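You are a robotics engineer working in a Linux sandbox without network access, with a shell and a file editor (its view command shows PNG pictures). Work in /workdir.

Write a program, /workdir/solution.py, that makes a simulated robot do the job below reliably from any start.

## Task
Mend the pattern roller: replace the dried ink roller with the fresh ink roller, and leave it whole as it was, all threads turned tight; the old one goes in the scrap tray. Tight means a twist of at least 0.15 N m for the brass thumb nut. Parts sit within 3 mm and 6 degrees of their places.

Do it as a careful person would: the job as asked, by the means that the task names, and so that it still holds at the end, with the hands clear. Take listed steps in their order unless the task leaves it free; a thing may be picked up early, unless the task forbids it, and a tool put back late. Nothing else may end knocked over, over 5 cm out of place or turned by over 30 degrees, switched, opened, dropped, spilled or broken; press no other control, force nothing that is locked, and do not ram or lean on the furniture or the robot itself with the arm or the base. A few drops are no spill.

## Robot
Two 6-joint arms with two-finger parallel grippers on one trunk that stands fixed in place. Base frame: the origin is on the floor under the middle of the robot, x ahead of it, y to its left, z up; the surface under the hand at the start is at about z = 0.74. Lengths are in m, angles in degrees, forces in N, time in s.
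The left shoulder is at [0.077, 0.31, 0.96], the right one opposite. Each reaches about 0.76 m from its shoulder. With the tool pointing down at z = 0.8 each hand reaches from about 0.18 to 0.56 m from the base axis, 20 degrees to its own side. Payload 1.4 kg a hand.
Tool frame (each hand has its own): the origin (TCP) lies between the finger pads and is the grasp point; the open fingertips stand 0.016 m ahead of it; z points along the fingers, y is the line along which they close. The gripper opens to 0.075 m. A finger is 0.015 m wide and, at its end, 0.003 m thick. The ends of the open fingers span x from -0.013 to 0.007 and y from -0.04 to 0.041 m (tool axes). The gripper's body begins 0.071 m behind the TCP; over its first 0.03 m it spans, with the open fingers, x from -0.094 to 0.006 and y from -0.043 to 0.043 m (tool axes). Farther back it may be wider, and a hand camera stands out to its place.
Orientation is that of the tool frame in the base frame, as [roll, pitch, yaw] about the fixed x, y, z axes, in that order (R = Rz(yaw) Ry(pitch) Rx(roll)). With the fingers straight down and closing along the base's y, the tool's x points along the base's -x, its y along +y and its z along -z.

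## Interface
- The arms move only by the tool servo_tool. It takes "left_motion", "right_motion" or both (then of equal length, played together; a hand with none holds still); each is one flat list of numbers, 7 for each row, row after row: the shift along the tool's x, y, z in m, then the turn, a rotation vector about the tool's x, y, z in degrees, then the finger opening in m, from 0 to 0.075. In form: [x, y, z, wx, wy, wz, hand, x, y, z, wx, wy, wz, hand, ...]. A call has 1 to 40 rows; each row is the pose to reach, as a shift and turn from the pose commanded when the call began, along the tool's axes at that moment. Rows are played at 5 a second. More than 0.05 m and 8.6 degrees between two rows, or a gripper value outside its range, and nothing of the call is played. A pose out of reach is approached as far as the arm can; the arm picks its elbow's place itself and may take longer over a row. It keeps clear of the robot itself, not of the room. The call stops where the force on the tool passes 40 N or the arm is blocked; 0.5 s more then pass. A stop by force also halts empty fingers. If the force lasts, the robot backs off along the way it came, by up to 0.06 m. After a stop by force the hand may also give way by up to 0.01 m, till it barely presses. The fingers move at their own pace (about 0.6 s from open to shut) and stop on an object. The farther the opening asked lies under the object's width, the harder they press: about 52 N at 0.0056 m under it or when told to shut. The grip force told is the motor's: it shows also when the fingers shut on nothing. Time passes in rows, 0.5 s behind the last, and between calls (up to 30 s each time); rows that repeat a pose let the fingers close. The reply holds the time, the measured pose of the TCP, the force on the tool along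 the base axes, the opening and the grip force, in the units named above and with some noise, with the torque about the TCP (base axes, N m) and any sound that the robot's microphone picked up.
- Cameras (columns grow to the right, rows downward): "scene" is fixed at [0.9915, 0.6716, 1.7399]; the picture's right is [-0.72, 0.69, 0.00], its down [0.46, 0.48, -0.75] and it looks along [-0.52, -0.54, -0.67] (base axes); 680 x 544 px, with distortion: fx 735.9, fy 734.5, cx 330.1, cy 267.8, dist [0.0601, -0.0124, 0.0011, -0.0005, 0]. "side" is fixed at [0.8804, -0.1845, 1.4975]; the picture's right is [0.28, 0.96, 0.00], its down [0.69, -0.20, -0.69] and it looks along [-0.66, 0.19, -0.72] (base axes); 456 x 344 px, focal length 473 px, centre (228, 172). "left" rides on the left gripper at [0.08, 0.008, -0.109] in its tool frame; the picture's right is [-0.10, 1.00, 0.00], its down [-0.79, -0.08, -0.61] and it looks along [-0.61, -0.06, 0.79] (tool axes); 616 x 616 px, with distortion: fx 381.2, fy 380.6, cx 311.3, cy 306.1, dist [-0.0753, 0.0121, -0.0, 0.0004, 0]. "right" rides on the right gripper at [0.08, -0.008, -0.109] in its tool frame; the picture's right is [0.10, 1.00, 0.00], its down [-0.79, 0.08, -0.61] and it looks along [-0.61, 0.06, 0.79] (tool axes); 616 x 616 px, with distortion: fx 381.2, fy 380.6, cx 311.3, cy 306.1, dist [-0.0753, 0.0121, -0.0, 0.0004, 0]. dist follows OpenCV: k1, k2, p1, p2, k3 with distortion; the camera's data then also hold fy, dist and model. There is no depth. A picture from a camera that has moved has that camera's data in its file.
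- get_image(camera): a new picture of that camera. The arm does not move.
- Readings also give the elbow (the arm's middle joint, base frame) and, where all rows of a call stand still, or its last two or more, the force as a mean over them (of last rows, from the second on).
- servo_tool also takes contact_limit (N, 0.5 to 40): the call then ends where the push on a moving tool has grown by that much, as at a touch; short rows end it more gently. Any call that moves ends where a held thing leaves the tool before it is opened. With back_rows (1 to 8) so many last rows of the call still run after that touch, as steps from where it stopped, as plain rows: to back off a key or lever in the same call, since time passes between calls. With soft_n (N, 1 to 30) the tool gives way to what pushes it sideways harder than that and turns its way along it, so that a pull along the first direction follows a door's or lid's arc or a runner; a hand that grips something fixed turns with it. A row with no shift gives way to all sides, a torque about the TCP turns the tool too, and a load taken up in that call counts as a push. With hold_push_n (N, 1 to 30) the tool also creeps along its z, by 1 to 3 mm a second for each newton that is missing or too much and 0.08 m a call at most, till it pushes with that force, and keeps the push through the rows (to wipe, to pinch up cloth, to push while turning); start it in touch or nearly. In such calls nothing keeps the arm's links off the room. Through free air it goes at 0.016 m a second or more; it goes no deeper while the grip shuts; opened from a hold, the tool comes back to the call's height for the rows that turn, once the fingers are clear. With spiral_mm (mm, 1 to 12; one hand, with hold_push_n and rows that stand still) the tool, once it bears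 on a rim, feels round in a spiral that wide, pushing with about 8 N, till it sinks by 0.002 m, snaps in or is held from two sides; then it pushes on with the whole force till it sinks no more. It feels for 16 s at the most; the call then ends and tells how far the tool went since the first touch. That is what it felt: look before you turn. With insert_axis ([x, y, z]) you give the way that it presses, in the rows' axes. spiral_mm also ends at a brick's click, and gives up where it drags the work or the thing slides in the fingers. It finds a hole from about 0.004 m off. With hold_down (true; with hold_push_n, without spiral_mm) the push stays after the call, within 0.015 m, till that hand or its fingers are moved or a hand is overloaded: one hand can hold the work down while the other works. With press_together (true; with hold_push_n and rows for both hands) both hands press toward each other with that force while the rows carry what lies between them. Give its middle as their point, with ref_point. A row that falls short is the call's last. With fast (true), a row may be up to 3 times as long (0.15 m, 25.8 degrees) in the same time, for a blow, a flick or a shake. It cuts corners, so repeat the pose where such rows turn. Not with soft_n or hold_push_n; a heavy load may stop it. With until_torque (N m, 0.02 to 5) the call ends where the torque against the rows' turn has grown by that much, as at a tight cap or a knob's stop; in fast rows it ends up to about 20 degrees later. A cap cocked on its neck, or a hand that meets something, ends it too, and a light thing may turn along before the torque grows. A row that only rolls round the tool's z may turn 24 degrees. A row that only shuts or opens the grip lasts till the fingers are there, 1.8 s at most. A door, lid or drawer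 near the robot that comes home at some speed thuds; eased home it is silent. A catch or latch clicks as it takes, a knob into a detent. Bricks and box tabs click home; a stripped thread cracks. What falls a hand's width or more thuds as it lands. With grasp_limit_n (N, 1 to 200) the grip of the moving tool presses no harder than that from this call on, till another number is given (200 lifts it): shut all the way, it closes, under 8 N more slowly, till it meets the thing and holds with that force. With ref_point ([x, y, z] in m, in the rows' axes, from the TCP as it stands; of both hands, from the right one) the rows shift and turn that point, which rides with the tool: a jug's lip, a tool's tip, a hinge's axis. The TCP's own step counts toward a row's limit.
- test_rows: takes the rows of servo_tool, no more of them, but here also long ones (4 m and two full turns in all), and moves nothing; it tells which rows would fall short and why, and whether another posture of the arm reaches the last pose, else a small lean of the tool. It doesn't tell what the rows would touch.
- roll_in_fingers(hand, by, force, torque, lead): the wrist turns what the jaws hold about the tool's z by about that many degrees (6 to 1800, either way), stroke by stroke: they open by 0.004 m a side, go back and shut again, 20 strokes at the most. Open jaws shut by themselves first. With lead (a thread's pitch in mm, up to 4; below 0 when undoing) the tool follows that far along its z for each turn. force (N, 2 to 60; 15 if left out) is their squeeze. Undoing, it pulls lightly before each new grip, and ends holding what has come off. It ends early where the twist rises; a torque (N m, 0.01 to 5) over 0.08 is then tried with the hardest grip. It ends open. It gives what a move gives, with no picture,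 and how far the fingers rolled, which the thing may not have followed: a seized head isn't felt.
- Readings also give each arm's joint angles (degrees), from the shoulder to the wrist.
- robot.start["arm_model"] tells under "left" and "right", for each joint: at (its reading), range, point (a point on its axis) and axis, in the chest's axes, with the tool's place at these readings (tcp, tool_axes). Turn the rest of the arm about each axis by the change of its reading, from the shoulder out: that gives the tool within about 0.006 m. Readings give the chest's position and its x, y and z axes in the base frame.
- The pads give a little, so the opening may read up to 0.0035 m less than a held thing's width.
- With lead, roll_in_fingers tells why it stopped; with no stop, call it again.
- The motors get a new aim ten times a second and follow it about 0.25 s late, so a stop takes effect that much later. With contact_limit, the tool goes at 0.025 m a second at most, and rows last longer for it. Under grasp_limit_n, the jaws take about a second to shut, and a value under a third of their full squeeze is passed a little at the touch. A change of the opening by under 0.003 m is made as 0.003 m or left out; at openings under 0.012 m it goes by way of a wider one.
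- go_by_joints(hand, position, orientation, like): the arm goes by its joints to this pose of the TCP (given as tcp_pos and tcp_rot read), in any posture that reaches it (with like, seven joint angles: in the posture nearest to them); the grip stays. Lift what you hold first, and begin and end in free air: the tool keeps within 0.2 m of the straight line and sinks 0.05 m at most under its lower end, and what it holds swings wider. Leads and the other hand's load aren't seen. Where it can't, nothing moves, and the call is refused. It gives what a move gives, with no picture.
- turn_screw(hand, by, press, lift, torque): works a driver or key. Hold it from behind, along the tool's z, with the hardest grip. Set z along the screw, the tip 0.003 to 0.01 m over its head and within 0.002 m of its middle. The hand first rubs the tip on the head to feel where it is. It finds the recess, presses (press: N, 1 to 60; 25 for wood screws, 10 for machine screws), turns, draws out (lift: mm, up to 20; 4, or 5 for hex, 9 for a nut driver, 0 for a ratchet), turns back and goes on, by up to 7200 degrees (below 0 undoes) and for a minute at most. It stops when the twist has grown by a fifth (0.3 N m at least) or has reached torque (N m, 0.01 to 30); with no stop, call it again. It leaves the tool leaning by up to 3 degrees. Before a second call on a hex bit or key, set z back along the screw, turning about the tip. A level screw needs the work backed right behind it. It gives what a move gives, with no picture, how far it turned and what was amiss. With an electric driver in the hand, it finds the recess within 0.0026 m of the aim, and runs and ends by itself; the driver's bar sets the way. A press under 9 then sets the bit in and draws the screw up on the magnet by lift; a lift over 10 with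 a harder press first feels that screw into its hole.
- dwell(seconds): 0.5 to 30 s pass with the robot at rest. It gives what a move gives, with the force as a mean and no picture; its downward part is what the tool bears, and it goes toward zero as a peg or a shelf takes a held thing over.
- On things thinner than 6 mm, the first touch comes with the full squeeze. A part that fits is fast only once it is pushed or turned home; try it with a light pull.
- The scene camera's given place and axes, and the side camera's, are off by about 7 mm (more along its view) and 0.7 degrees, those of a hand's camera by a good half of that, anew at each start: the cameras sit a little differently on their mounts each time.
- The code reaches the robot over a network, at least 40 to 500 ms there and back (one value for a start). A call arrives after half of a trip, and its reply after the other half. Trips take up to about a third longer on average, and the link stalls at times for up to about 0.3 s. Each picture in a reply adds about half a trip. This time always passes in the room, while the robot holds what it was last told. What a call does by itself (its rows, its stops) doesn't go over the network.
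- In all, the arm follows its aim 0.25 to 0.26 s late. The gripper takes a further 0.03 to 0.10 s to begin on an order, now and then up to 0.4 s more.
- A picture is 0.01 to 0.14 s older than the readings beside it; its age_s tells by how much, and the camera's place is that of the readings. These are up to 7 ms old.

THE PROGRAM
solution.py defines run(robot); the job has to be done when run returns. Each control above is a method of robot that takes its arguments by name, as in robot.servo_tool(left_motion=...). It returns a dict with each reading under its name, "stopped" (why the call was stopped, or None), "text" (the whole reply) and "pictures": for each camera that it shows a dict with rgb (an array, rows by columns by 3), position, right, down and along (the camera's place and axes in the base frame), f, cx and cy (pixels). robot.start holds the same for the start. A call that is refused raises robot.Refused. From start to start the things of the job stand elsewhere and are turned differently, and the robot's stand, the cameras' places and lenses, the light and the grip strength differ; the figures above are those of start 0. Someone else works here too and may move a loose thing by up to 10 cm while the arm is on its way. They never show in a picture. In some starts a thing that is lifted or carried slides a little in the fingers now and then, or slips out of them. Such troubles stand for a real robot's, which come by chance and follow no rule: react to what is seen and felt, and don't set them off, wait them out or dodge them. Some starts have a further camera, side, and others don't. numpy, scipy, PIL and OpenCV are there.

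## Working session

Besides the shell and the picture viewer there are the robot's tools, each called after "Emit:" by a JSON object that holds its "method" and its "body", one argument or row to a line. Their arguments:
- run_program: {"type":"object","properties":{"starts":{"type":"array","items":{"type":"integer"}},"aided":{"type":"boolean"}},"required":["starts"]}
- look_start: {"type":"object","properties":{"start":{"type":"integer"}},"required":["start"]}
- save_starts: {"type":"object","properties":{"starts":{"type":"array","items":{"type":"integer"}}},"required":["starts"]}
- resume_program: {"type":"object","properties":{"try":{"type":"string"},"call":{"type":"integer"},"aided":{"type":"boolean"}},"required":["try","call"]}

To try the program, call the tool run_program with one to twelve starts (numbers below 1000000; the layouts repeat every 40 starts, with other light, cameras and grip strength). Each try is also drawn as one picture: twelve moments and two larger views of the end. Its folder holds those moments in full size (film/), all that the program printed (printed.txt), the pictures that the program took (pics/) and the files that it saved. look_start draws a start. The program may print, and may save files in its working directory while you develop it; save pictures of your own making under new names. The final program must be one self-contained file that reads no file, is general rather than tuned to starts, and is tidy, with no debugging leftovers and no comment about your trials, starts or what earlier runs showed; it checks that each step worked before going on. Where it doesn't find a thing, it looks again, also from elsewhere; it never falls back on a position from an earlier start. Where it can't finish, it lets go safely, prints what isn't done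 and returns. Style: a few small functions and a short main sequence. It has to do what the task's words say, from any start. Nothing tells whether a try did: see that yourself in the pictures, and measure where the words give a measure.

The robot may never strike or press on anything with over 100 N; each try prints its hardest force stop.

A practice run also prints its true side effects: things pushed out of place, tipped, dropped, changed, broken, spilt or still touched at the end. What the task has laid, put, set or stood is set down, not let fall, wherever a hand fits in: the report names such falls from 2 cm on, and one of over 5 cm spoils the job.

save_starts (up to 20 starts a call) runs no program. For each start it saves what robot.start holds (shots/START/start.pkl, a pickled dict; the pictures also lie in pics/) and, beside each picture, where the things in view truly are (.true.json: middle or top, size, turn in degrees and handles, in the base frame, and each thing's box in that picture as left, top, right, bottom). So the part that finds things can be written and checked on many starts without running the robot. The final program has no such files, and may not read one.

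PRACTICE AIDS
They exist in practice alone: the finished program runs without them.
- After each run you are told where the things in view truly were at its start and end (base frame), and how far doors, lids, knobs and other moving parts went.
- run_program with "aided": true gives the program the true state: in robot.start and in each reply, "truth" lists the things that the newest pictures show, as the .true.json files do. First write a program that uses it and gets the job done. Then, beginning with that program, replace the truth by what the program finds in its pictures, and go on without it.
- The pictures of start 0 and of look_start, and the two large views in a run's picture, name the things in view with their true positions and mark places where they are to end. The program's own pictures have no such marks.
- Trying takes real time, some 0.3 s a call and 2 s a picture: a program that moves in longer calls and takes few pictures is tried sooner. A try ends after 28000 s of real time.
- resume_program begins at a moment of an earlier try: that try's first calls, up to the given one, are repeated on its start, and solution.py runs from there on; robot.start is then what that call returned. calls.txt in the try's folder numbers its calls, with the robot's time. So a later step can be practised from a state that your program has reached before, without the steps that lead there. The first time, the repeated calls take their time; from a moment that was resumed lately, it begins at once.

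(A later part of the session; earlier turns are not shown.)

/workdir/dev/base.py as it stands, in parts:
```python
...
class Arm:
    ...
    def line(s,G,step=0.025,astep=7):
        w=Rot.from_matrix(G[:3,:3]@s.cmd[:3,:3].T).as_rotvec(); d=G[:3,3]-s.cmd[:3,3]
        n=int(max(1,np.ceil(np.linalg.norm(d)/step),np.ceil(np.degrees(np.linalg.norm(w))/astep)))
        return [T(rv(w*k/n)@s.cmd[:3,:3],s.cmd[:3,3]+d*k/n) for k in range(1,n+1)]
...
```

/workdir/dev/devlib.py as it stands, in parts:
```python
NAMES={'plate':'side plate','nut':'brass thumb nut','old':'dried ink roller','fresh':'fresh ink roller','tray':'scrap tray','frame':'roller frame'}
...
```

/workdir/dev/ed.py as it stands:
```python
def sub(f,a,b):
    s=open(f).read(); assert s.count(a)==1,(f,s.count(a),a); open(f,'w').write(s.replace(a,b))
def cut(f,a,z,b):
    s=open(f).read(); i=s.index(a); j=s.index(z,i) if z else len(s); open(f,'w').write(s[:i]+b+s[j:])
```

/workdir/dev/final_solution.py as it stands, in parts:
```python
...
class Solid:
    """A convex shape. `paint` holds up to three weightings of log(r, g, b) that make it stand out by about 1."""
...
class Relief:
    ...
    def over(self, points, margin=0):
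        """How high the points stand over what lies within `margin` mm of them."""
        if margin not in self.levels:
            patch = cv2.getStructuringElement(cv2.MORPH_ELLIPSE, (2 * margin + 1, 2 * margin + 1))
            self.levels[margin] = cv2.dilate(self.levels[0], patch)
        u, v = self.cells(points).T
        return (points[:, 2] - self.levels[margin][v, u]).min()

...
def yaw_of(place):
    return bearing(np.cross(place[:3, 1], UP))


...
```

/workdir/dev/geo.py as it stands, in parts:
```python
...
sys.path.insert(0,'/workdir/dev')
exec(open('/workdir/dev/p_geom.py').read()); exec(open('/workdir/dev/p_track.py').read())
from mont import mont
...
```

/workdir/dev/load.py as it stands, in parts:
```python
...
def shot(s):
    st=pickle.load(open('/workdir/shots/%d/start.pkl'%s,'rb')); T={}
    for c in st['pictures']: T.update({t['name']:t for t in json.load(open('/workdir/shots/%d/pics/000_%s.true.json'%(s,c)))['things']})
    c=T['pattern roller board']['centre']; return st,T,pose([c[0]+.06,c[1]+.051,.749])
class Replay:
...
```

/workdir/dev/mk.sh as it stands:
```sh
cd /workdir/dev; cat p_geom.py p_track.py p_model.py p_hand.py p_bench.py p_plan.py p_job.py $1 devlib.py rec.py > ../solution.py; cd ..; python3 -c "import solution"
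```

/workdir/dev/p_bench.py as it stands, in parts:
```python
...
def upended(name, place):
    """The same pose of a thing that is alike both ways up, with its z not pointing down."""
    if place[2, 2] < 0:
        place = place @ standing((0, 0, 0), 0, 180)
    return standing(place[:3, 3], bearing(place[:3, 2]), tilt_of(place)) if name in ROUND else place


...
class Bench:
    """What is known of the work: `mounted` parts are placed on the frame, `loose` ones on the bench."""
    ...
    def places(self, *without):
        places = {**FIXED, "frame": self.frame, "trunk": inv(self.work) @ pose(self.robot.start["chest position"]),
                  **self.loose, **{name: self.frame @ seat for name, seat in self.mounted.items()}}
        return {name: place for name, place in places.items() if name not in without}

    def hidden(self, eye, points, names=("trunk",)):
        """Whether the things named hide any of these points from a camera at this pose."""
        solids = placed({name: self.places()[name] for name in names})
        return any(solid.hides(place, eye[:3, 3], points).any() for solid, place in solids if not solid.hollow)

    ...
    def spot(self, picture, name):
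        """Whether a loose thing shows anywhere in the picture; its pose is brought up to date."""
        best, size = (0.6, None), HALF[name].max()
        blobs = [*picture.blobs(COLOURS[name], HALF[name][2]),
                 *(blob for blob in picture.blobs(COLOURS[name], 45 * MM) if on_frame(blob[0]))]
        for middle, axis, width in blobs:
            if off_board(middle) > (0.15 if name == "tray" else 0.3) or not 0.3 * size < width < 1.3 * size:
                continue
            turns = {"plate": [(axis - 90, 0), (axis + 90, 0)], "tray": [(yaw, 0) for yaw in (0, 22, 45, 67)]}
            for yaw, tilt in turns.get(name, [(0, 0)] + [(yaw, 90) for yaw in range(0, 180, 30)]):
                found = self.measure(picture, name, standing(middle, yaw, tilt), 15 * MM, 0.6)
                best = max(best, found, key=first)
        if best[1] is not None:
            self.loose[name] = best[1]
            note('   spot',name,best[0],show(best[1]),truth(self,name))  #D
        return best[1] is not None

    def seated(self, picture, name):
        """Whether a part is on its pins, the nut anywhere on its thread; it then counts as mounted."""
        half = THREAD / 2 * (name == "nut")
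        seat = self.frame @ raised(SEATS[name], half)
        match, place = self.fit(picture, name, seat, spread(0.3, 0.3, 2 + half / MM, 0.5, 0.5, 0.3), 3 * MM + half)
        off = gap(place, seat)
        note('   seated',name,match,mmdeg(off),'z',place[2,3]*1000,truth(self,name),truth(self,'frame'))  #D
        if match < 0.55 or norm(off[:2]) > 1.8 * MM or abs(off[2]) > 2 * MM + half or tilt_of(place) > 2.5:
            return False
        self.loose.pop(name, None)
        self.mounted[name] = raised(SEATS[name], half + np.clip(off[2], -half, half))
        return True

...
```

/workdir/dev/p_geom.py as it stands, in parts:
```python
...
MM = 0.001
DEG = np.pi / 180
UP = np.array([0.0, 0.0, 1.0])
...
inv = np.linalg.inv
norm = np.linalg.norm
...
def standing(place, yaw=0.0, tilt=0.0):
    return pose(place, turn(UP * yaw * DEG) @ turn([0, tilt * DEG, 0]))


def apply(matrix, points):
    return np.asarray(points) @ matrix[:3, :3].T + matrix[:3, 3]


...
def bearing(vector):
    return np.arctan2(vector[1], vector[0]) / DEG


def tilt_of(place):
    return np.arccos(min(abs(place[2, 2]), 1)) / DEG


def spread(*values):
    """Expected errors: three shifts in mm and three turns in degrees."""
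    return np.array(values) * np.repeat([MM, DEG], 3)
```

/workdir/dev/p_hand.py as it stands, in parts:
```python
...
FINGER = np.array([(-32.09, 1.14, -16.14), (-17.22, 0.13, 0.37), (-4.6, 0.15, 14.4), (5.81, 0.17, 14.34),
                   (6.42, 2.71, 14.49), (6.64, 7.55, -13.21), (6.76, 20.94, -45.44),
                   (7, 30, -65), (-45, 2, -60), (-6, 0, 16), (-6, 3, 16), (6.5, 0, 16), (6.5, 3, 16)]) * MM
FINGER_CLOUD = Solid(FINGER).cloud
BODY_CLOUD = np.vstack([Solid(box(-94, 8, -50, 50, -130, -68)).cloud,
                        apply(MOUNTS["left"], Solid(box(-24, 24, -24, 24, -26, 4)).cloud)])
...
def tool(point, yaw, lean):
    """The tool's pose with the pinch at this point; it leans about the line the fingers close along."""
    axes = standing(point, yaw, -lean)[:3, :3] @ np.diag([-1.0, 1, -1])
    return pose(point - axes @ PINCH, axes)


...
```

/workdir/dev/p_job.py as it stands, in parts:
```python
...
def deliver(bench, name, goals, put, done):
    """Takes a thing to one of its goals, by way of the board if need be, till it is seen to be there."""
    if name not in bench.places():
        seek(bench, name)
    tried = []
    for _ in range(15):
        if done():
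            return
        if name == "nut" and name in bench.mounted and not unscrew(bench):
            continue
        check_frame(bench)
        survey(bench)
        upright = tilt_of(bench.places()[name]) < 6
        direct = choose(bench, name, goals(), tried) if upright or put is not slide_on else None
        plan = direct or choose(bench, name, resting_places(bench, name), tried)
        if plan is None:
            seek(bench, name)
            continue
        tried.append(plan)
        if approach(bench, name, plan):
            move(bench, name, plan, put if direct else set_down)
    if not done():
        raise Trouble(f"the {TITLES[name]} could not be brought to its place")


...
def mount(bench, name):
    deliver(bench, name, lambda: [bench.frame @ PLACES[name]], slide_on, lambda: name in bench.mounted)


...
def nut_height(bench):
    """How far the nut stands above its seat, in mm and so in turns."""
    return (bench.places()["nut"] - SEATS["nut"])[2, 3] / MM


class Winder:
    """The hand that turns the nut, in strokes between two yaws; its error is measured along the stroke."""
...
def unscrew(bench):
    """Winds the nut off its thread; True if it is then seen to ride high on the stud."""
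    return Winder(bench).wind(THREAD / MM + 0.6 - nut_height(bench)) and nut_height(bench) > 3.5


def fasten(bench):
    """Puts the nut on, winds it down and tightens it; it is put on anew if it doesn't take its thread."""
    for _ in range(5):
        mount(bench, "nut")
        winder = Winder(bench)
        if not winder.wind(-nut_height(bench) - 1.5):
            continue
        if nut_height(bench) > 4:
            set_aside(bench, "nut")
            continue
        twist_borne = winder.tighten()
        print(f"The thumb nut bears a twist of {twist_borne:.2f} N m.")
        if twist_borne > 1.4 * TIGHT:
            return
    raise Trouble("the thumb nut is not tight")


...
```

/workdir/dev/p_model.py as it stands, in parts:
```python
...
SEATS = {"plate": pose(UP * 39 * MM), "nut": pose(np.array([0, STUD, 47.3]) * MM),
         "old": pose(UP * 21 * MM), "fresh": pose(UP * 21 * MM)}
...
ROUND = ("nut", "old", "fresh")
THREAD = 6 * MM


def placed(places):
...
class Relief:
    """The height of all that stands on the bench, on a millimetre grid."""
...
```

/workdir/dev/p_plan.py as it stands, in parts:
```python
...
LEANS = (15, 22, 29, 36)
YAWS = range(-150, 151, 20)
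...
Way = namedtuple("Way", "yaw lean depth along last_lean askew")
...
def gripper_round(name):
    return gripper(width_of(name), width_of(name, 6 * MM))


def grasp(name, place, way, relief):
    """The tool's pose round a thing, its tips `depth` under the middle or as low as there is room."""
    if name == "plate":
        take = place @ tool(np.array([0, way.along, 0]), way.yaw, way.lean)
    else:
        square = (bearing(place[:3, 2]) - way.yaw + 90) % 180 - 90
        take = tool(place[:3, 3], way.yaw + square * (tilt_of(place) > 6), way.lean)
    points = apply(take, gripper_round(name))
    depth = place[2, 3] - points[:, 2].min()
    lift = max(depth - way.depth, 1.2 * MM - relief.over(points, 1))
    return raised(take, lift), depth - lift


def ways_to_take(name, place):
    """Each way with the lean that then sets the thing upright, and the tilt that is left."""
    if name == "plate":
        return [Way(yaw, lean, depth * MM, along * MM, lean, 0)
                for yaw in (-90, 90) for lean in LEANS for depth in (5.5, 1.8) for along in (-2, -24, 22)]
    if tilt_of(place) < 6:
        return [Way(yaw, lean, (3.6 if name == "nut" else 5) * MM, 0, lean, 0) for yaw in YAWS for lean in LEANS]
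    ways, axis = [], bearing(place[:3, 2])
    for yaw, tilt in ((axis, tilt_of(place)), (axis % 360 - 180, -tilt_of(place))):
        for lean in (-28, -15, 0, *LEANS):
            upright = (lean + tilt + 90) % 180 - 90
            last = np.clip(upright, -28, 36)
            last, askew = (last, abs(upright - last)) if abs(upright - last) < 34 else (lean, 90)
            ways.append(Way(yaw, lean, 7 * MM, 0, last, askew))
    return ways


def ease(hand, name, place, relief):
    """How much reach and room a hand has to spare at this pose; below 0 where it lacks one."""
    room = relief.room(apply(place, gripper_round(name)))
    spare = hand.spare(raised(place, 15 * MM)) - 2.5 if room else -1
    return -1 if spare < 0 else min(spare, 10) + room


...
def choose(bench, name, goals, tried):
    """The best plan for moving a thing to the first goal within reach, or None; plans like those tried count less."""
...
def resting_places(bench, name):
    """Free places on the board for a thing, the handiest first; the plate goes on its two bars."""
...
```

```bash
cd /workdir/dev; mkdir -p bak4; cp p_*.py bak4/; python3 - <<'E'
from ed import *
sub('p_model.py','''THREAD = 6 * MM
''','''THREAD = 6 * MM
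FLIP = standing((0, 0, 0), 0, 180)
''')
sub('p_bench.py','''    """The same pose of a thing that is alike both ways up, with its z not pointing down."""
    if place[2, 2] < 0:
        place = place @ standing((0, 0, 0), 0, 180)
    return standing(place[:3, 3], bearing(place[:3, 2]), tilt_of(place)) if name in ROUND else place
''','''    """The same pose of a thing with its z not pointing down; only the nut isn't alike both ways up."""
    if place[2, 2] < 0 and name != "nut":
        place = place @ FLIP
    return standing(place[:3, 3], bearing(place[:3, 2]), slope_of(place)) if name in ROUND else place
''')
sub('p_geom.py','''def tilt_of(place):
    return np.arccos(min(abs(place[2, 2]), 1)) / DEG
''','''def slope_of(place):
    """The angle between a pose's z and the upward line."""
    return np.arccos(np.clip(place[2, 2], -1, 1)) / DEG


def tilt_of(place):
    return min(slope_of(place), 180 - slope_of(place))
''')
sub('p_bench.py','''            for yaw, tilt in turns.get(name, [(0, 0)] + [(yaw, 90) for yaw in range(0, 180, 30)]):
''','''            lying = [(yaw, 90) for yaw in range(0, 360 if name == "nut" else 180, 30)]
            for yaw, tilt in turns.get(name, [(0, 0), *lying]):
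''')
sub('p_bench.py','''        if match < 0.55 or norm(off[:2]) > 1.8 * MM or abs(off[2]) > 2 * MM + half or tilt_of(place) > 2.5:
''','''        if match < 0.55 or norm(off[:2]) > 1.8 * MM or tilt_of(place) > 2.5 or not -2 * (MM + half) < off[2] < 2 * MM + half:
''')
sub('p_bench.py','''    def hidden(self, eye''','''    def in_place(self, name):
        return name in self.mounted and slope_of(self.mounted[name]) < 90

    def hidden(self, eye''')
sub('p_plan.py','''    if tilt_of(place) < 6:
        return [Way(yaw, lean, (3.6 if name == "nut" else 5) * MM, 0, lean, 0) for yaw in YAWS for lean in LEANS]
    ways, axis = [], bearing(place[:3, 2])
    for yaw, tilt in ((axis, tilt_of(place)), (axis % 360 - 180, -tilt_of(place))):
        for lean in (-28, -15, 0, *LEANS):
            upright = (lean + tilt + 90) % 180 - 90
''','''    ways, axis, slope = [], bearing(place[:3, 2]), slope_of(place)
    if slope < 6:
        return [Way(yaw, lean, (3.6 if name == "nut" else 5) * MM, 0, lean, 0) for yaw in YAWS for lean in LEANS]
    if slope > 174:
        return [Way(yaw, lean, 3.6 * MM, 0, lean - 92, 88) for yaw in YAWS for lean in (60, 66)]
    for yaw, tilt in ((axis, slope), (axis % 360 - 180, -slope)):
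        for lean in (-28, -15, 0, *LEANS):
            upright = lean + tilt if name == "nut" else (lean + tilt + 90) % 180 - 90
''')
sub('p_job.py','''        if name == "nut" and name in bench.mounted and not unscrew(bench):''','''        if name == "nut" and bench.in_place(name) and not unscrew(bench):''')
sub('p_job.py','''        upright = tilt_of(bench.places()[name]) < 6
''','''        upright = slope_of(bench.places()[name]) < 6
''')
sub('p_job.py','''slide_on, lambda: name in bench.mounted)''','''slide_on, lambda: bench.in_place(name))''')
sub('p_job.py','''        mount(bench, "nut")
        winder = Winder(bench)
''','''        mount(bench, "nut")
        if nut_height(bench) < 2:  # Upside down it slides down the stud without taking the thread.
            bench.mounted["nut"] = SEATS["nut"] @ FLIP
            mount(bench, "nut")
        winder = Winder(bench)
''')
E
cat > t47.py <<'E'
from load import *
import sys
seen=set()
for s in range(int(sys.argv[1]),40,2):
    st,T,W=shot(s); key=tuple(W[:2,3].round(2))
    if key in seen: continue
    seen.add(key); b=Bench(Replay(st)); b.work=W; b.mounted['fresh']=b.mounted.pop('old')
    t=T[NAMES['tray']]; b.loose['tray']=standing(apply(inv(W),t['centre']),t['yaw']+90,t['tilt'])
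    rg=np.random.default_rng(s)
    for h in b.hands: h.error=rg.normal(size=6)*spread(4,4,4,2,2,2)
    b.mounted['nut']=SEATS['nut']@FLIP; o=[]
    for k in range(4):
        pl=b.places()['nut']
        if slope_of(pl)<6: break
        p=choose(b,'nut',resting_places(b,'nut'),[])
        if not p: o.append('NONE'); break
        take,depth=grasp('nut',pl,p.way,Relief(b.places('nut'))); hold=inv(take)@pl
        end=upended('nut',p.put@hold); b.mounted.pop('nut',None); sl=slope_of(end)
        b.loose['nut']=standing(p.goal[:3,3]+UP*.007*(sl>60),bearing(end[:3,2]),0 if sl<60 else 90)
        o.append('%s y%d l%d>%d y%d d%.1f pin%s at%s slope %d'%(p.hand.side[0],p.way.yaw,p.way.lean,p.way.last_lean,yaw_of(p.put),depth*1000,(hold[:3,3]*1000).round(0),(p.goal[:2,3]*1000).round(),sl))
    print(s,key,' | '.join(o),flush=True)
E
export OMP_NUM_THREADS=1; (python3 t47.py 0 > /tmp/o0 & python3 t47.py 1 > /tmp/o1; wait); cat /tmp/o0 /tmp/o1 | sed 's/np.float64//g'
```

```text
0 ((0.47), (0.0)) r y90 l60>-32 y110 d3.6 pin[30.  0. 28.] at[ -50. -120.] slope 88 | r y110 l29>-28 y110 d7.0 pin[ 0.  0. 12.] at[ -50. -110.] slope 32
2 ((0.42), (0.1)) l y-90 l60>-32 y-150 d3.6 pin[30. -0. 28.] at[ -50. -110.] slope 88 | l y29 l15>15 y29 d7.0 pin[-1. -0. 11.] at[ -50. -110.] slope 90 | l y29 l15>15 y29 d7.0 pin[-1. -0. 11.] at[ -50. -110.] slope 90 | l y29 l15>15 y29 d7.0 pin[-1. -0. 11.] at[ -50. -110.] slope 90
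6 ((0.52), (0.05)) l y-90 l60>-32 y-150 d3.6 pin[30. -0. 28.] at[ -50. -110.] slope 88 | r y29 l15>15 y29 d7.0 pin[-1. -0. 11.] at[ -50. -110.] slope 90 | r y29 l15>15 y29 d7.0 pin[-1. -0. 11.] at[ -50. -110.] slope 90 | r y29 l15>15 y29 d7.0 pin[-1. -0. 11.] at[ -50. -110.] slope 90
8 ((0.37), (0.1)) r y110 l60>-32 y130 d3.6 pin[30.  0. 28.] at[ -50. -130.] slope 88 | r y130 l29>-28 y130 d7.0 pin[ 0.  0. 12.] at[ -50. -110.] slope 33
10 ((0.42), (0.0)) l y-110 l60>-32 y-150 d3.6 pin[30. -0. 28.] at[ -50. -110.] slope 88 | r y29 l15>15 y29 d7.0 pin[-1.  0. 11.] at[ -50. -110.] slope 90 | r y29 l15>15 y29 d7.0 pin[-1. -0. 11.] at[ -50. -110.] slope 90 | r y29 l15>15 y29 d7.0 pin[-1. -0. 11.] at[ -50. -110.] slope 90
14 ((0.47), (0.1)) l y-90 l60>-32 y-150 d3.6 pin[30. -0. 28.] at[ -50. -110.] slope 88 | l y29 l15>15 y29 d7.0 pin[-1. -0. 11.] at[ -50. -110.] slope 90 | l y29 l15>15 y29 d7.0 pin[-1. -0. 11.] at[ -50. -110.] slope 90 | l y29 l15>15 y29 d7.0 pin[-1. -0. 11.] at[ -50. -110.] slope 90
18 ((0.37), (0.05)) r y-30 l60>-32 y-90 d3.6 pin[30.  0. 28.] at[ -50. -110.] slope 88 | l y-90 l29>-28 y-130 d7.0 pin[ 0.  0. 12.] at[ -50. -110.] slope 33
22 ((0.37), (-0.05)) r y90 l60>-32 y110 d3.6 pin[30.  0. 28.] at[ -50. -120.] slope 88 | r y110 l29>-28 y110 d7.0 pin[ 0.  0. 12.] at[ -50. -110.] slope 32
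26 ((0.47), (0.05)) l y-90 l60>-32 y-150 d3.6 pin[30. -0. 28.] at[ -50. -110.] slope 88 | l y29 l15>15 y29 d7.0 pin[-1. -0. 11.] at[ -50. -110.] slope 90 | l y29 l15>15 y29 d7.0 pin[-1. -0. 11.] at[ -50. -110.] slope 90 | l y29 l15>15 y29 d7.0 pin[-1. -0. 11.] at[ -50. -110.] slope 90
28 ((0.42), (0.05)) l y-110 l60>-32 y-150 d3.6 pin[30. -0. 28.] at[ -50. -110.] slope 88 | l y29 l15>15 y29 d7.0 pin[-1.  0. 11.] at[ -50. -110.] slope 90 | l y29 l15>15 y29 d7.0 pin[-1. -0. 11.] at[ -50. -110.] slope 90 | l y29 l15>15 y29 d7.0 pin[-1. -0. 11.] at[ -50. -110.] slope 90
30 ((0.52), (0.1)) l y-90 l60>-32 y-150 d3.6 pin[30. -0. 28.] at[ -50. -110.] slope 88 | l y29 l15>15 y29 d7.0 pin[-1. -0. 11.] at[ -50. -110.] slope 90 | l y29 l15>15 y29 d7.0 pin[-1. -0. 11.] at[ -50. -110.] slope 90 | l y29 l15>15 y29 d7.0 pin[-1. -0. 11.] at[ -50. -110.] slope 90
38 ((0.42), (-0.05)) r y90 l60>-32 y110 d3.6 pin[30.  0. 28.] at[ -50. -120.] slope 88 | r y110 l29>-28 y110 d7.0 pin[ 0.  0. 12.] at[ -50. -110.] slope 32
1 ((0.52), (0.05)) l y-90 l60>-32 y-150 d3.6 pin[30. -0. 28.] at[ -50. -110.] slope 88 | r y29 l15>15 y29 d7.0 pin[-1. -0. 11.] at[ -50. -110.] slope 90 | r y29 l15>15 y29 d7.0 pin[-1. -0. 11.] at[ -50. -110.] slope 90 | r y29 l15>15 y29 d7.0 pin[-1. -0. 11.] at[ -50. -110.] slope 90
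3 ((0.37), (0.05)) r y110 l60>-32 y110 d3.6 pin[30.  0. 28.] at[ -50. -120.] slope 88 | r y110 l29>-28 y110 d7.0 pin[ 0.  0. 12.] at[ -50. -110.] slope 32
5 ((0.42), (0.15)) l y-90 l60>-32 y-150 d3.6 pin[30. -0. 28.] at[ -50. -110.] slope 88 | l y29 l15>15 y29 d7.0 pin[-1. -0. 11.] at[ -50. -110.] slope 90 | l y29 l15>15 y29 d7.0 pin[-1. -0. 11.] at[ -50. -110.] slope 90 | l y29 l15>15 y29 d7.0 pin[-1. -0. 11.] at[ -50. -110.] slope 90
7 ((0.47), (0.0)) r y90 l60>-32 y110 d3.6 pin[30.  0. 28.] at[ -50. -120.] slope 88 | r y110 l29>-28 y110 d7.0 pin[ 0.  0. 12.] at[ -50. -110.] slope 32
9 ((0.37), (0.1)) r y110 l60>-32 y110 d3.6 pin[30.  0. 28.] at[ -50. -120.] slope 88 | r y110 l29>-28 y110 d7.0 pin[ 0.  0. 12.] at[ -50. -110.] slope 32
11 ((0.47), (0.1)) l y-90 l60>-32 y-150 d3.6 pin[30. -0. 28.] at[ -50. -110.] slope 88 | l y29 l15>15 y29 d7.0 pin[-1. -0. 11.] at[ -50. -110.] slope 90 | l y29 l15>15 y29 d7.0 pin[-1. -0. 11.] at[ -50. -110.] slope 90 | l y29 l15>15 y29 d7.0 pin[-1. -0. 11.] at[ -50. -110.] slope 90
13 ((0.52), (0.1)) l y-90 l60>-32 y-150 d3.6 pin[30. -0. 28.] at[ -50. -110.] slope 88 | l y29 l15>15 y29 d7.0 pin[-1. -0. 11.] at[ -50. -110.] slope 90 | l y29 l15>15 y29 d7.0 pin[-1. -0. 11.] at[ -50. -110.] slope 90 | l y29 l15>15 y29 d7.0 pin[-1. -0. 11.] at[ -50. -110.] slope 90
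17 ((0.42), (0.05)) l y-110 l60>-32 y-150 d3.6 pin[30. -0. 28.] at[ -50. -110.] slope 88 | l y29 l15>15 y29 d7.0 pin[-1.  0. 11.] at[ -50. -110.] slope 90 | l y29 l15>15 y29 d7.0 pin[-1. -0. 11.] at[ -50. -110.] slope 90 | l y29 l15>15 y29 d7.0 pin[-1. -0. 11.] at[ -50. -110.] slope 90
23 ((0.37), (0.0)) r y110 l60>-32 y110 d3.6 pin[30.  0. 28.] at[ -50. -120.] slope 88 | r y110 l29>-28 y110 d7.0 pin[ 0.  0. 12.] at[ -50. -110.] slope 32
27 ((0.47), (0.05)) l y-110 l60>-32 y-150 d3.6 pin[30. -0. 28.] at[ -50. -110.] slope 88 | l y29 l15>15 y29 d7.0 pin[-1.  0. 11.] at[ -50. -110.] slope 90 | l y29 l15>15 y29 d7.0 pin[-1. -0. 11.] at[ -50. -110.] slope 90 | l y29 l15>15 y29 d7.0 pin[-1. -0. 11.] at[ -50. -110.] slope 90
```

```bash
cd /workdir/dev; python3 - <<'E'
from ed import *
sub('p_plan.py','''    points = apply(take, gripper_round(name))
    depth = place[2, 3] - points[:, 2].min()
    lift = max(depth - way.depth, 1.2 * MM - relief.over(points, 1))
''','''    depth = place[2, 3] - apply(take, TIP)[:, 2].min()
    lift = max(depth - way.depth, 1.2 * MM - relief.over(apply(take, gripper_round(name)), 1))
''')
sub('p_hand.py','''FINGER_CLOUD = Solid(FINGER).cloud
''','''FINGER_CLOUD, TIP = Solid(FINGER).cloud, FINGER[-4:]
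''')
E
cat > t48.py <<'E'
from load import *
import sys
seen=set()
for s in range(0,40):
    st,T,W=shot(s); key=tuple(W[:2,3].round(2).tolist())
    if key in seen: continue
    seen.add(key)
    if len(seen)%2!=int(sys.argv[1]): continue
    b=Bench(Replay(st)); b.work=W; b.mounted['fresh']=b.mounted.pop('old')
    t=T[NAMES['tray']]; b.loose['tray']=standing(apply(inv(W),t['centre']),t['yaw']+90,t['tilt'])
    relief=Relief(b.places('nut')); print(s,key)
    for lean in (44,50,56,62,-44,-50):
        r=[]
        for h in b.hands:
            for yaw in YAWS:
                take,depth=grasp('nut',SEATS['nut'],Way(yaw,lean,3.6*MM,0,0,0),relief)
                if depth>1.5*MM and ease(h,'nut',take,relief)>=0: r.append('%s%d'%(h.side[0],yaw))
        print('  take',lean,' '.join(r))
    g=resting_places(b,'nut')[0]
    for l in(-28,-34,-40,-44,29,36,44): print('  put',l,' '.join('%s%d'%(h.side[0],y) for h in b.hands for y in YAWS if ease(h,'nut',tool(g[:3,3]+UP*.007,y,l),relief)>=0))
E
export OMP_NUM_THREADS=1; (python3 t48.py 0 > /tmp/o0 & python3 t48.py 1 > /tmp/o1; wait); cat /tmp/o0 /tmp/o1 | cut -c1-150
```

```text
1 (0.52, 0.05)
  take 44 l-90 l-70 l-50 l-30 l-10 l10 l30 r-30 r-10 r10 r30 r50 r70 r90
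  take 50 l-90 l-70 l-50 l-30 l-10 l10 l30 r-30 r-10 r10 r30 r50 r70 r90
  take 56 l-90 l-70 l-50 l-30 l-10 l10 l30 r-30 r-10 r10 r30 r50 r70 r90
  take 62 l-90 l-70 l-50 l-30 l-10 l10 l30 r-30 r-10 r10 r30
  take -44 l90 r-90
  take -50 l90
  put -28 l-150 r-90 r-70 r110 r130
  put -34 l-150 r-90 r-70 r130
  put -40 l-150 r-90 r130
  put -44 l-150
  put 29 l-110 l-90 l-70 l-50 l-30 l-10 l10 l30 r-70 r-50 r-30 r-10 r10 r30 r50 r70 r90 r110
  put 36 l-70 l-50 l-30 l-10 l10 l30 r-70 r-50 r-30 r-10 r10 r30 r50 r70 r90
  put 44 l-70 l-50 l-30 l-10 l10 l30 r-50 r-30 r-10 r10 r30 r50
3 (0.37, 0.05)
  take 44 l-110 l-90 l-70 l-50 l-30 l-10 l10 l30 l50 r-50 r-30 r-10 r10 r30 r50 r70 r90 r110 r130
  take 50 l-110 l-90 l-70 l-50 l-30 l-10 l10 l30 r-30 r-10 r10 r30 r50 r70 r90 r110
  take 56 l-110 l-90 l-70 l-50 l-30 l-10 l10 l30 r-30 r-10 r10 r30 r50 r70 r90 r110
  take 62 l-110 l-90 l-70 l-50 l-30 l-10 l10 l30 r-30 r-10 r10 r30 r110
  take -44 l-150 l-130 l50 l70 r-70 r-50 r130 r150
  take -50 l-150 l-130 l50 l70 r-70 r-50 r150
  put -28 l-150 l-130 r-70 r110 r130 r150
  put -34 l-150 l-130 r-70 r110 r130 r150
  put -40 l-150 r110 r130 r150
  put -44 
  put 29 l-130 l-110 l-90 l-70 l-50 l-30 l-10 l10 l30 l50 r-50 r-30 r-10 r10 r30 r50 r70 r90 r110 r130
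  put 36 l-70 l-50 l-30 l30 r-50 r-30 r30 r50 r70 r90
  put 44 l-70 l-50 l-30 l30 r-50 r-30 r30 r50
8 (0.37, 0.1)
  take 44 l-110 l-90 l-70 l-50 l-30 l-10 l10 l30 l50 r-30 r-10 r10 r30 r50 r70 r90 r110 r130
  take 50 l-110 l-90 l-70 l-50 l-30 l-10 l10 l30 l50 r-30 r-10 r10 r30 r50 r70 r90 r110 r130
  take 56 l-110 l-90 l-70 l-50 l-30 l-10 l10 l30 r-30 r-10 r10 r30 r50 r70 r90 r110 r130
  take 62 l-110 l-90 l-70 l-50 l-30 l-10 l10 l30 r-30 r-10 r10 r30 r110
  take -44 l-150 l-130 l50 l70 l90 r-70 r-50 r150
  take -50 l-150 l-130 l50 l70 l90 r-70 r-50
  put -28 l-150 l-130 l-110 r-70 r110 r130 r150
  put -34 l-150 l-130 l-110 r-70 r110 r130 r150
  put -40 l-150 r130 r150
  put -44 
  put 29 l-130 l-110 l-90 l-70 l-50 l-30 l-10 l10 l30 l50 r-50 r-30 r-10 r10 r30 r50 r70 r90 r110 r130
  put 36 l-70 l-50 l-30 l30 l50 r-50 r-30 r30 r50 r70 r90
  put 44 l-70 l-50 l-30 l30 r-30 r30 r50
11 (0.47, 0.1)
  take 44 l-110 l-90 l-70 l-50 l-30 l-10 l10 l30 l50 r-30 r-10 r10 r30 r50 r70 r90 r110
  take 50 l-110 l-90 l-70 l-50 l-30 l-10 l10 l30 l50 r-30 r-10 r10 r30 r50 r70 r90 r110
  take 56 l-110 l-90 l-70 l-50 l-30 l-10 l10 l30 l50 r-30 r-10 r10 r30 r50 r70 r90 r110
  take 62 l-90 l-70 l-50 l-30 l-10 l10 l30 r-30 r-10 r10 r30 r110
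  take -44 l-130 l70 l90 r-70 r150
  take -50 l-130 l70 l90 r-70
  put -28 l-150 l-130 r-70 r130 r150
  put -34 l-150 l-130 r-70 r130 r150
  put -40 l-150 r130 r150
  put -44 l-150 r150
  put 29 l-130 l-110 l-90 l-70 l-50 l-30 l-10 l10 l30 l50 r-50 r-30 r-10 r10 r30 r50 r70 r90 r110 r130
  put 36 l-70 l-50 l-30 l-10 l10 l30 l50 r-50 r-30 r-10 r10 r30 r50 r70 r90
  put 44 l-70 l-50 l-30 l-10 l10 l30 l50 r-50 r-30 r-10 r10 r30 r50
17 (0.42, 0.05)
  take 44 l-110 l-90 l-70 l-50 l-30 l-10 l10 l30 l50 r-50 r-30 r-10 r10 r30 r50 r70 r90 r110
  take 50 l-110 l-90 l-70 l-50 l-30 l-10 l10 l30 l50 r-50 r-30 r-10 r10 r30 r50 r70 r90 r110
  take 56 l-110 l-90 l-70 l-50 l-30 l-10 l10 l30 l50 r-30 r-10 r10 r30 r50 r70 r90 r110
  take 62 l-110 l-90 l-70 l-50 l-30 l-10 l10 l30 r-30 r-10 r10 r30 r110
  take -44 l-150 l-130 l50 l70 r-70 r-50 r150
  take -50 l-150 l-130 l50 l70 r-70 r-50 r150
  put -28 l-150 l-130 r-90 r-70 r110 r130 r150
  put -34 l-150 r-90 r-70 r110 r130 r150
  put -40 l-150 r-90 r110 r130 r150
  put -44 l-150 r150
  put 29 l-130 l-110 l-90 l-70 l-50 l-30 l-10 l10 l30 l50 r-50 r-30 r-10 r10 r30 r50 r70 r90 r110 r130
  put 36 l-70 l-50 l-30 l-10 l10 l30 l50 r-50 r-30 r-10 r10 r30 r50 r70 r90
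  put 44 l-70 l-50 l-30 l-10 l10 l30 r-50 r-30 r-10 r10 r30 r50
23 (0.37, 0.0)
  take 44 l-130 l-110 l-90 l-70 l-50 l-30 l-10 l10 l30 r-50 r-30 r-10 r10 r30 r50 r70 r90 r110
  take 50 l-130 l-110 l-90 l-70 l-50 l-30 l-10 l10 l30 r-50 r-30 r-10 r10 r30 r50 r70 r90 r110
  take 56 l-110 l-90 l-70 l-50 l-30 l-10 l10 l30 r-30 r-10 r10 r30 r50 r70 r90 r110
  take 62 l-110 l-90 l-70 l-50 l-30 l-10 l10 l30 r-30 r-10 r10 r30 r110
  take -44 l-150 l50 l70 r-90 r-70 r-50 r130 r150
  take -50 l-150 l50 l70 r-90 r-70 r-50 r130 r150
  put -28 l-150 r-90 r-70 r110 r130 r150
  put -34 l-150 r-90 r-70 r110 r130 r150
  put -40 l-150 r-90 r110 r130 r150
  put -44 
  put 29 l-150 l-130 l-110 l-90 l-70 l-50 l-30 l-10 l10 l30 r-50 r-30 r-10 r10 r30 r50 r70 r90 r110
  put 36 l-70 l-50 l-30 l30 r-50 r-30 r30 r50 r70 r90
  put 44 l-70 l-50 l-30 l30 r-50 r-30 r30 r50
38 (0.42, -0.05)
  take 44 l-110 l-90 l-70 l-50 l-30 l-10 l10 l30 r-50 r-30 r-10 r10 r30 r50 r70 r90 r110
  take 50 l-110 l-90 l-70 l-50 l-30 l-10 l10 l30 r-50 r-30 r-10 r10 r30 r50 r70 r90 r110
  take 56 l-110 l-90 l-70 l-50 l-30 l-10 l10 l30 r-50 r-30 r-10 r10 r30 r50 r70 r90
  take 62 l-110 l-90 l-70 l-50 l-30 l-10 l10 l30 r-50 r-30 r-10 r10 r30
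  take -44 l-150 l70 r-90 r-70 r-50 r110 r130
  take -50 l70 r-90 r-70 r130
  put -28 r-90 r-70 r110 r130
  put -34 r-90 r-70 r110 r130
  put -40 r-90 r110 r130
  put -44 
  put 29 l-110 l-90 l-70 l-50 l-30 l-10 l10 r-70 r-50 r-30 r-10 r10 r30 r50 r70 r90 r110
  put 36 l-70 l-50 l-30 l-10 l10 r-70 r-50 r-30 r-10 r10 r30 r50 r70 r90
  put 44 l-70 l-50 l-30 l-10 l10 r-50 r-30 r-10 r10 r30 r50
0 (0.47, 0.0)
  take 44 l-110 l-90 l-70 l-50 l-30 l-10 l10 l30 r-50 r-30 r-10 r10 r30 r50 r70 r90 r110
  take 50 l-110 l-90 l-70 l-50 l-30 l-10 l10 l30 r-50 r-30 r-10 r10 r30 r50 r70 r90 r110
  take 56 l-110 l-90 l-70 l-50 l-30 l-10 l10 l30 r-50 r-30 r-10 r10 r30 r50 r70 r90 r110
  take 62 l-110 l-90 l-70 l-50 l-30 l-10 l10 l30 r-50 r-30 r-10 r10 r30 r110
  take -44 l-150 l70 r-90 r-70 r130
  take -50 l-150 l70 r-90 r-70 r130
  put -28 r-90 r-70 r110 r130
  put -34 r-90 r-70 r110 r130
  put -40 r-90 r110 r130
  put -44 
  put 29 l-110 l-90 l-70 l-50 l-30 l-10 l10 r-70 r-50 r-30 r-10 r10 r30 r50 r70 r90 r110
  put 36 l-70 l-50 l-30 l-10 l10 r-70 r-50 r-30 r-10 r10 r30 r50 r70 r90
  put 44 l-70 l-50 l-30 l-10 l10 r-50 r-30 r-10 r10 r30 r50
2 (0.42, 0.1)
  take 44 l-110 l-90 l-70 l-50 l-30 l-10 l10 l30 l50 r-30 r-10 r10 r30 r50 r70 r90 r110 r130
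  take 50 l-110 l-90 l-70 l-50 l-30 l-10 l10 l30 l50 r-30 r-10 r10 r30 r50 r70 r90 r110
  take 56 l-110 l-90 l-70 l-50 l-30 l-10 l10 l30 l50 r-30 r-10 r10 r30 r50 r70 r90 r110
  take 62 l-110 l-90 l-70 l-50 l-30 l-10 l10 l30 r-30 r-10 r10 r30 r110
  take -44 l-150 l-130 l50 l70 l90 r-70
  take -50 l-150 l-130 l70 l90 r-70
  put -28 l-150 l-130 l-110 r-70 r110 r130 r150
  put -34 l-150 l-130 r-70 r110 r130 r150
  put -40 l-150 r130 r150
  put -44 l-150 r150
  put 29 l-130 l-110 l-90 l-70 l-50 l-30 l-10 l10 l30 l50 r-50 r-30 r-10 r10 r30 r50 r70 r90 r110 r130
  put 36 l-70 l-50 l-30 l-10 l10 l30 l50 r-50 r-30 r-10 r10 r30 r50 r70 r90
  put 44 l-70 l-50 l-30 l-10 l10 l30 l50 r-50 r-30 r-10 r10 r30 r50
5 (0.42, 0.15)
  take 44 l-110 l-90 l-70 l-50 l-30 l-10 l10 l30 l50 r-10 r10 r30 r50 r70 r90 r110
  take 50 l-90 l-70 l-50 l-30 l-10 l10 l30 l50 r-10 r10 r30 r50 r70 r90 r110
  take 56 l-90 l-70 l-50 l-30 l-10 l10 l30 l50 r-10 r10 r30 r50 r70 r90 r110
  take 62 l-90 l-70 l-50 l-30 l-10 l10 l30 r-10 r10 r30 r110
  take -44 l-130 l-110 l50 l70 l90 r-70
  take -50 l-130 l-110 l70 l90 r-70
  put -28 l-150 l-130 l-110 l-90 r-70 r130 r150
  put -34 l-150 l-130 l-110 r-70 r150
  put -40 l-150 l-110 r130 r150
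  put -44 l-150 r150
  put 29 l-130 l-110 l-90 l-70 l-50 l-30 l-10 l10 l30 l50 r-50 r-30 r-10 r10 r30 r50 r70 r90 r110 r130
  put 36 l-70 l-50 l-30 l-10 l10 l30 l50 r-50 r-30 r-10 r10 r30 r50 r70 r90
  put 44 l-70 l-50 l-30 l-10 l10 l30 l50 r-50 r-30 r-10 r10 r30 r50
10 (0.42, 0.0)
  take 44 l-130 l-110 l-90 l-70 l-50 l-30 l-10 l10 l30 r-50 r-30 r-10 r10 r30 r50 r70 r90 r110
  take 50 l-110 l-90 l-70 l-50 l-30 l-10 l10 l30 r-50 r-30 r-10 r10 r30 r50 r70 r90 r110
  take 56 l-110 l-90 l-70 l-50 l-30 l-10 l10 l30 r-50 r-30 r-10 r10 r30 r50 r70 r90 r110
  take 62 l-110 l-90 l-70 l-50 l-30 l-10 l10 l30 r-30 r-10 r10 r30 r110
  take -44 l-150 l50 l70 r-90 r-70 r-50 r130 r150
  take -50 l-150 l70 r-90 r-70 r130 r150
  put -28 l-150 r-90 r-70 r110 r130
  put -34 l-150 r-90 r-70 r110 r130 r150
  put -40 r-90 r110 r130 r150
  put -44 r150
  put 29 l-130 l-110 l-90 l-70 l-50 l-30 l-10 l10 l30 r-70 r-50 r-30 r-10 r10 r30 r50 r70 r90 r110
  put 36 l-70 l-50 l-30 l-10 l10 l30 r-50 r-30 r-10 r10 r30 r50 r70 r90
  put 44 l-70 l-50 l-30 l-10 l10 l30 r-50 r-30 r-10 r10 r30 r50
13 (0.52, 0.1)
  take 44 l-110 l-90 l-70 l-50 l-30 l-10 l10 l30 l50 r-10 r10 r30 r50 r70 r90
  take 50 l-110 l-90 l-70 l-50 l-30 l-10 l10 l30 l50 r-10 r10 r30 r50 r70 r90
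  take 56 l-90 l-70 l-50 l-30 l-10 l10 l30 l50 r-10 r10 r30 r50 r70 r90
  take 62 l-90 l-70 l-50 l-30 l-10 l10 l30 r-30 r-10 r10 r30
  take -44 l90
  take -50 l90
  put -28 l-130 r-90 r-70 r130
  put -34 l-150 r-90 r-70
  put -40 l-150 r-90 r150
  put -44 l-150 r150
  put 29 l-130 l-110 l-90 l-70 l-50 l-30 l-10 l10 l30 l50 r-50 r-30 r-10 r10 r30 r50 r70 r90 r110
  put 36 l-70 l-50 l-30 l-10 l10 l30 l50 r-50 r-30 r-10 r10 r30 r50 r70 r90
  put 44 l-70 l-50 l-30 l-10 l10 l30 l50 r-50 r-30 r-10 r10 r30 r50
22 (0.37, -0.05)
  take 44 l-130 l-110 l-90 l-70 l-50 l-30 l-10 l10 l30 r-50 r-30 r-10 r10 r30 r50 r70 r90 r110
  take 50 l-130 l-110 l-90 l-70 l-50 l-30 l-10 l10 l30 r-50 r-30 r-10 r10 r30 r50 r70 r90 r110
  take 56 l-130 l-110 l-90 l-70 l-50 l-30 l-10 l10 l30 r-50 r-30 r-10 r10 r30 r50 r70 r90 r110
  take 62 l-130 l-110 l-90 l-70 l-50 l-30 l-10 l10 l30 r-30 r-10 r10 r30
  take -44 l50 l70 r-90 r-70 r-50 r110 r130 r150
  take -50 l-150 l50 l70 r-90 r-70 r-50 r110 r130 r150
  put -28 r-90 r-70 r110 r130 r150
  put -34 r-90 r-70 r110 r130 r150
  put -40 r-90 r110 r130 r150
  put -44 
  put 29 l-130 l-110 l-90 l-70 l-50 l-30 l-10 l10 r-70 r-50 r-30 r-10 r10 r30 r50 r70 r90 r110
  put 36 l-70 l-50 l-30 r-70 r-50 r-30 r30 r50 r70 r90
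  put 44 l-70 l-50 l-30 r-50 r-30 r30 r50
26 (0.47, 0.05)
  take 44 l-110 l-90 l-70 l-50 l-30 l-10 l10 l30 l50 r-50 r-30 r-10 r10 r30 r50 r70 r90 r110
  take 50 l-110 l-90 l-70 l-50 l-30 l-10 l10 l30 l50 r-30 r-10 r10 r30 r50 r70 r90 r110
  take 56 l-110 l-90 l-70 l-50 l-30 l-10 l10 l30 r-30 r-10 r10 r30 r50 r70 r90 r110
  take 62 l-110 l-90 l-70 l-50 l-30 l-10 l10 l30 r-30 r-10 r10 r30 r110
  take -44 l-150 l70 r-70 r150
  take -50 l-150 l70 r-70 r150
  put -28 l-150 r-90 r-70 r110 r130
  put -34 l-150 r-90 r-70 r110 r130 r150
  put -40 l-150 r-90 r110 r130 r150
  put -44 l-150 r150
  put 29 l-130 l-110 l-90 l-70 l-50 l-30 l-10 l10 l30 l50 r-70 r-50 r-30 r-10 r10 r30 r50 r70 r90 r110
  put 36 l-70 l-50 l-30 l-10 l10 l30 r-50 r-30 r-10 r10 r30 r50 r70 r90
  put 44 l-70 l-50 l-30 l-10 l10 l30 r-50 r-30 r-10 r10 r30 r50
```

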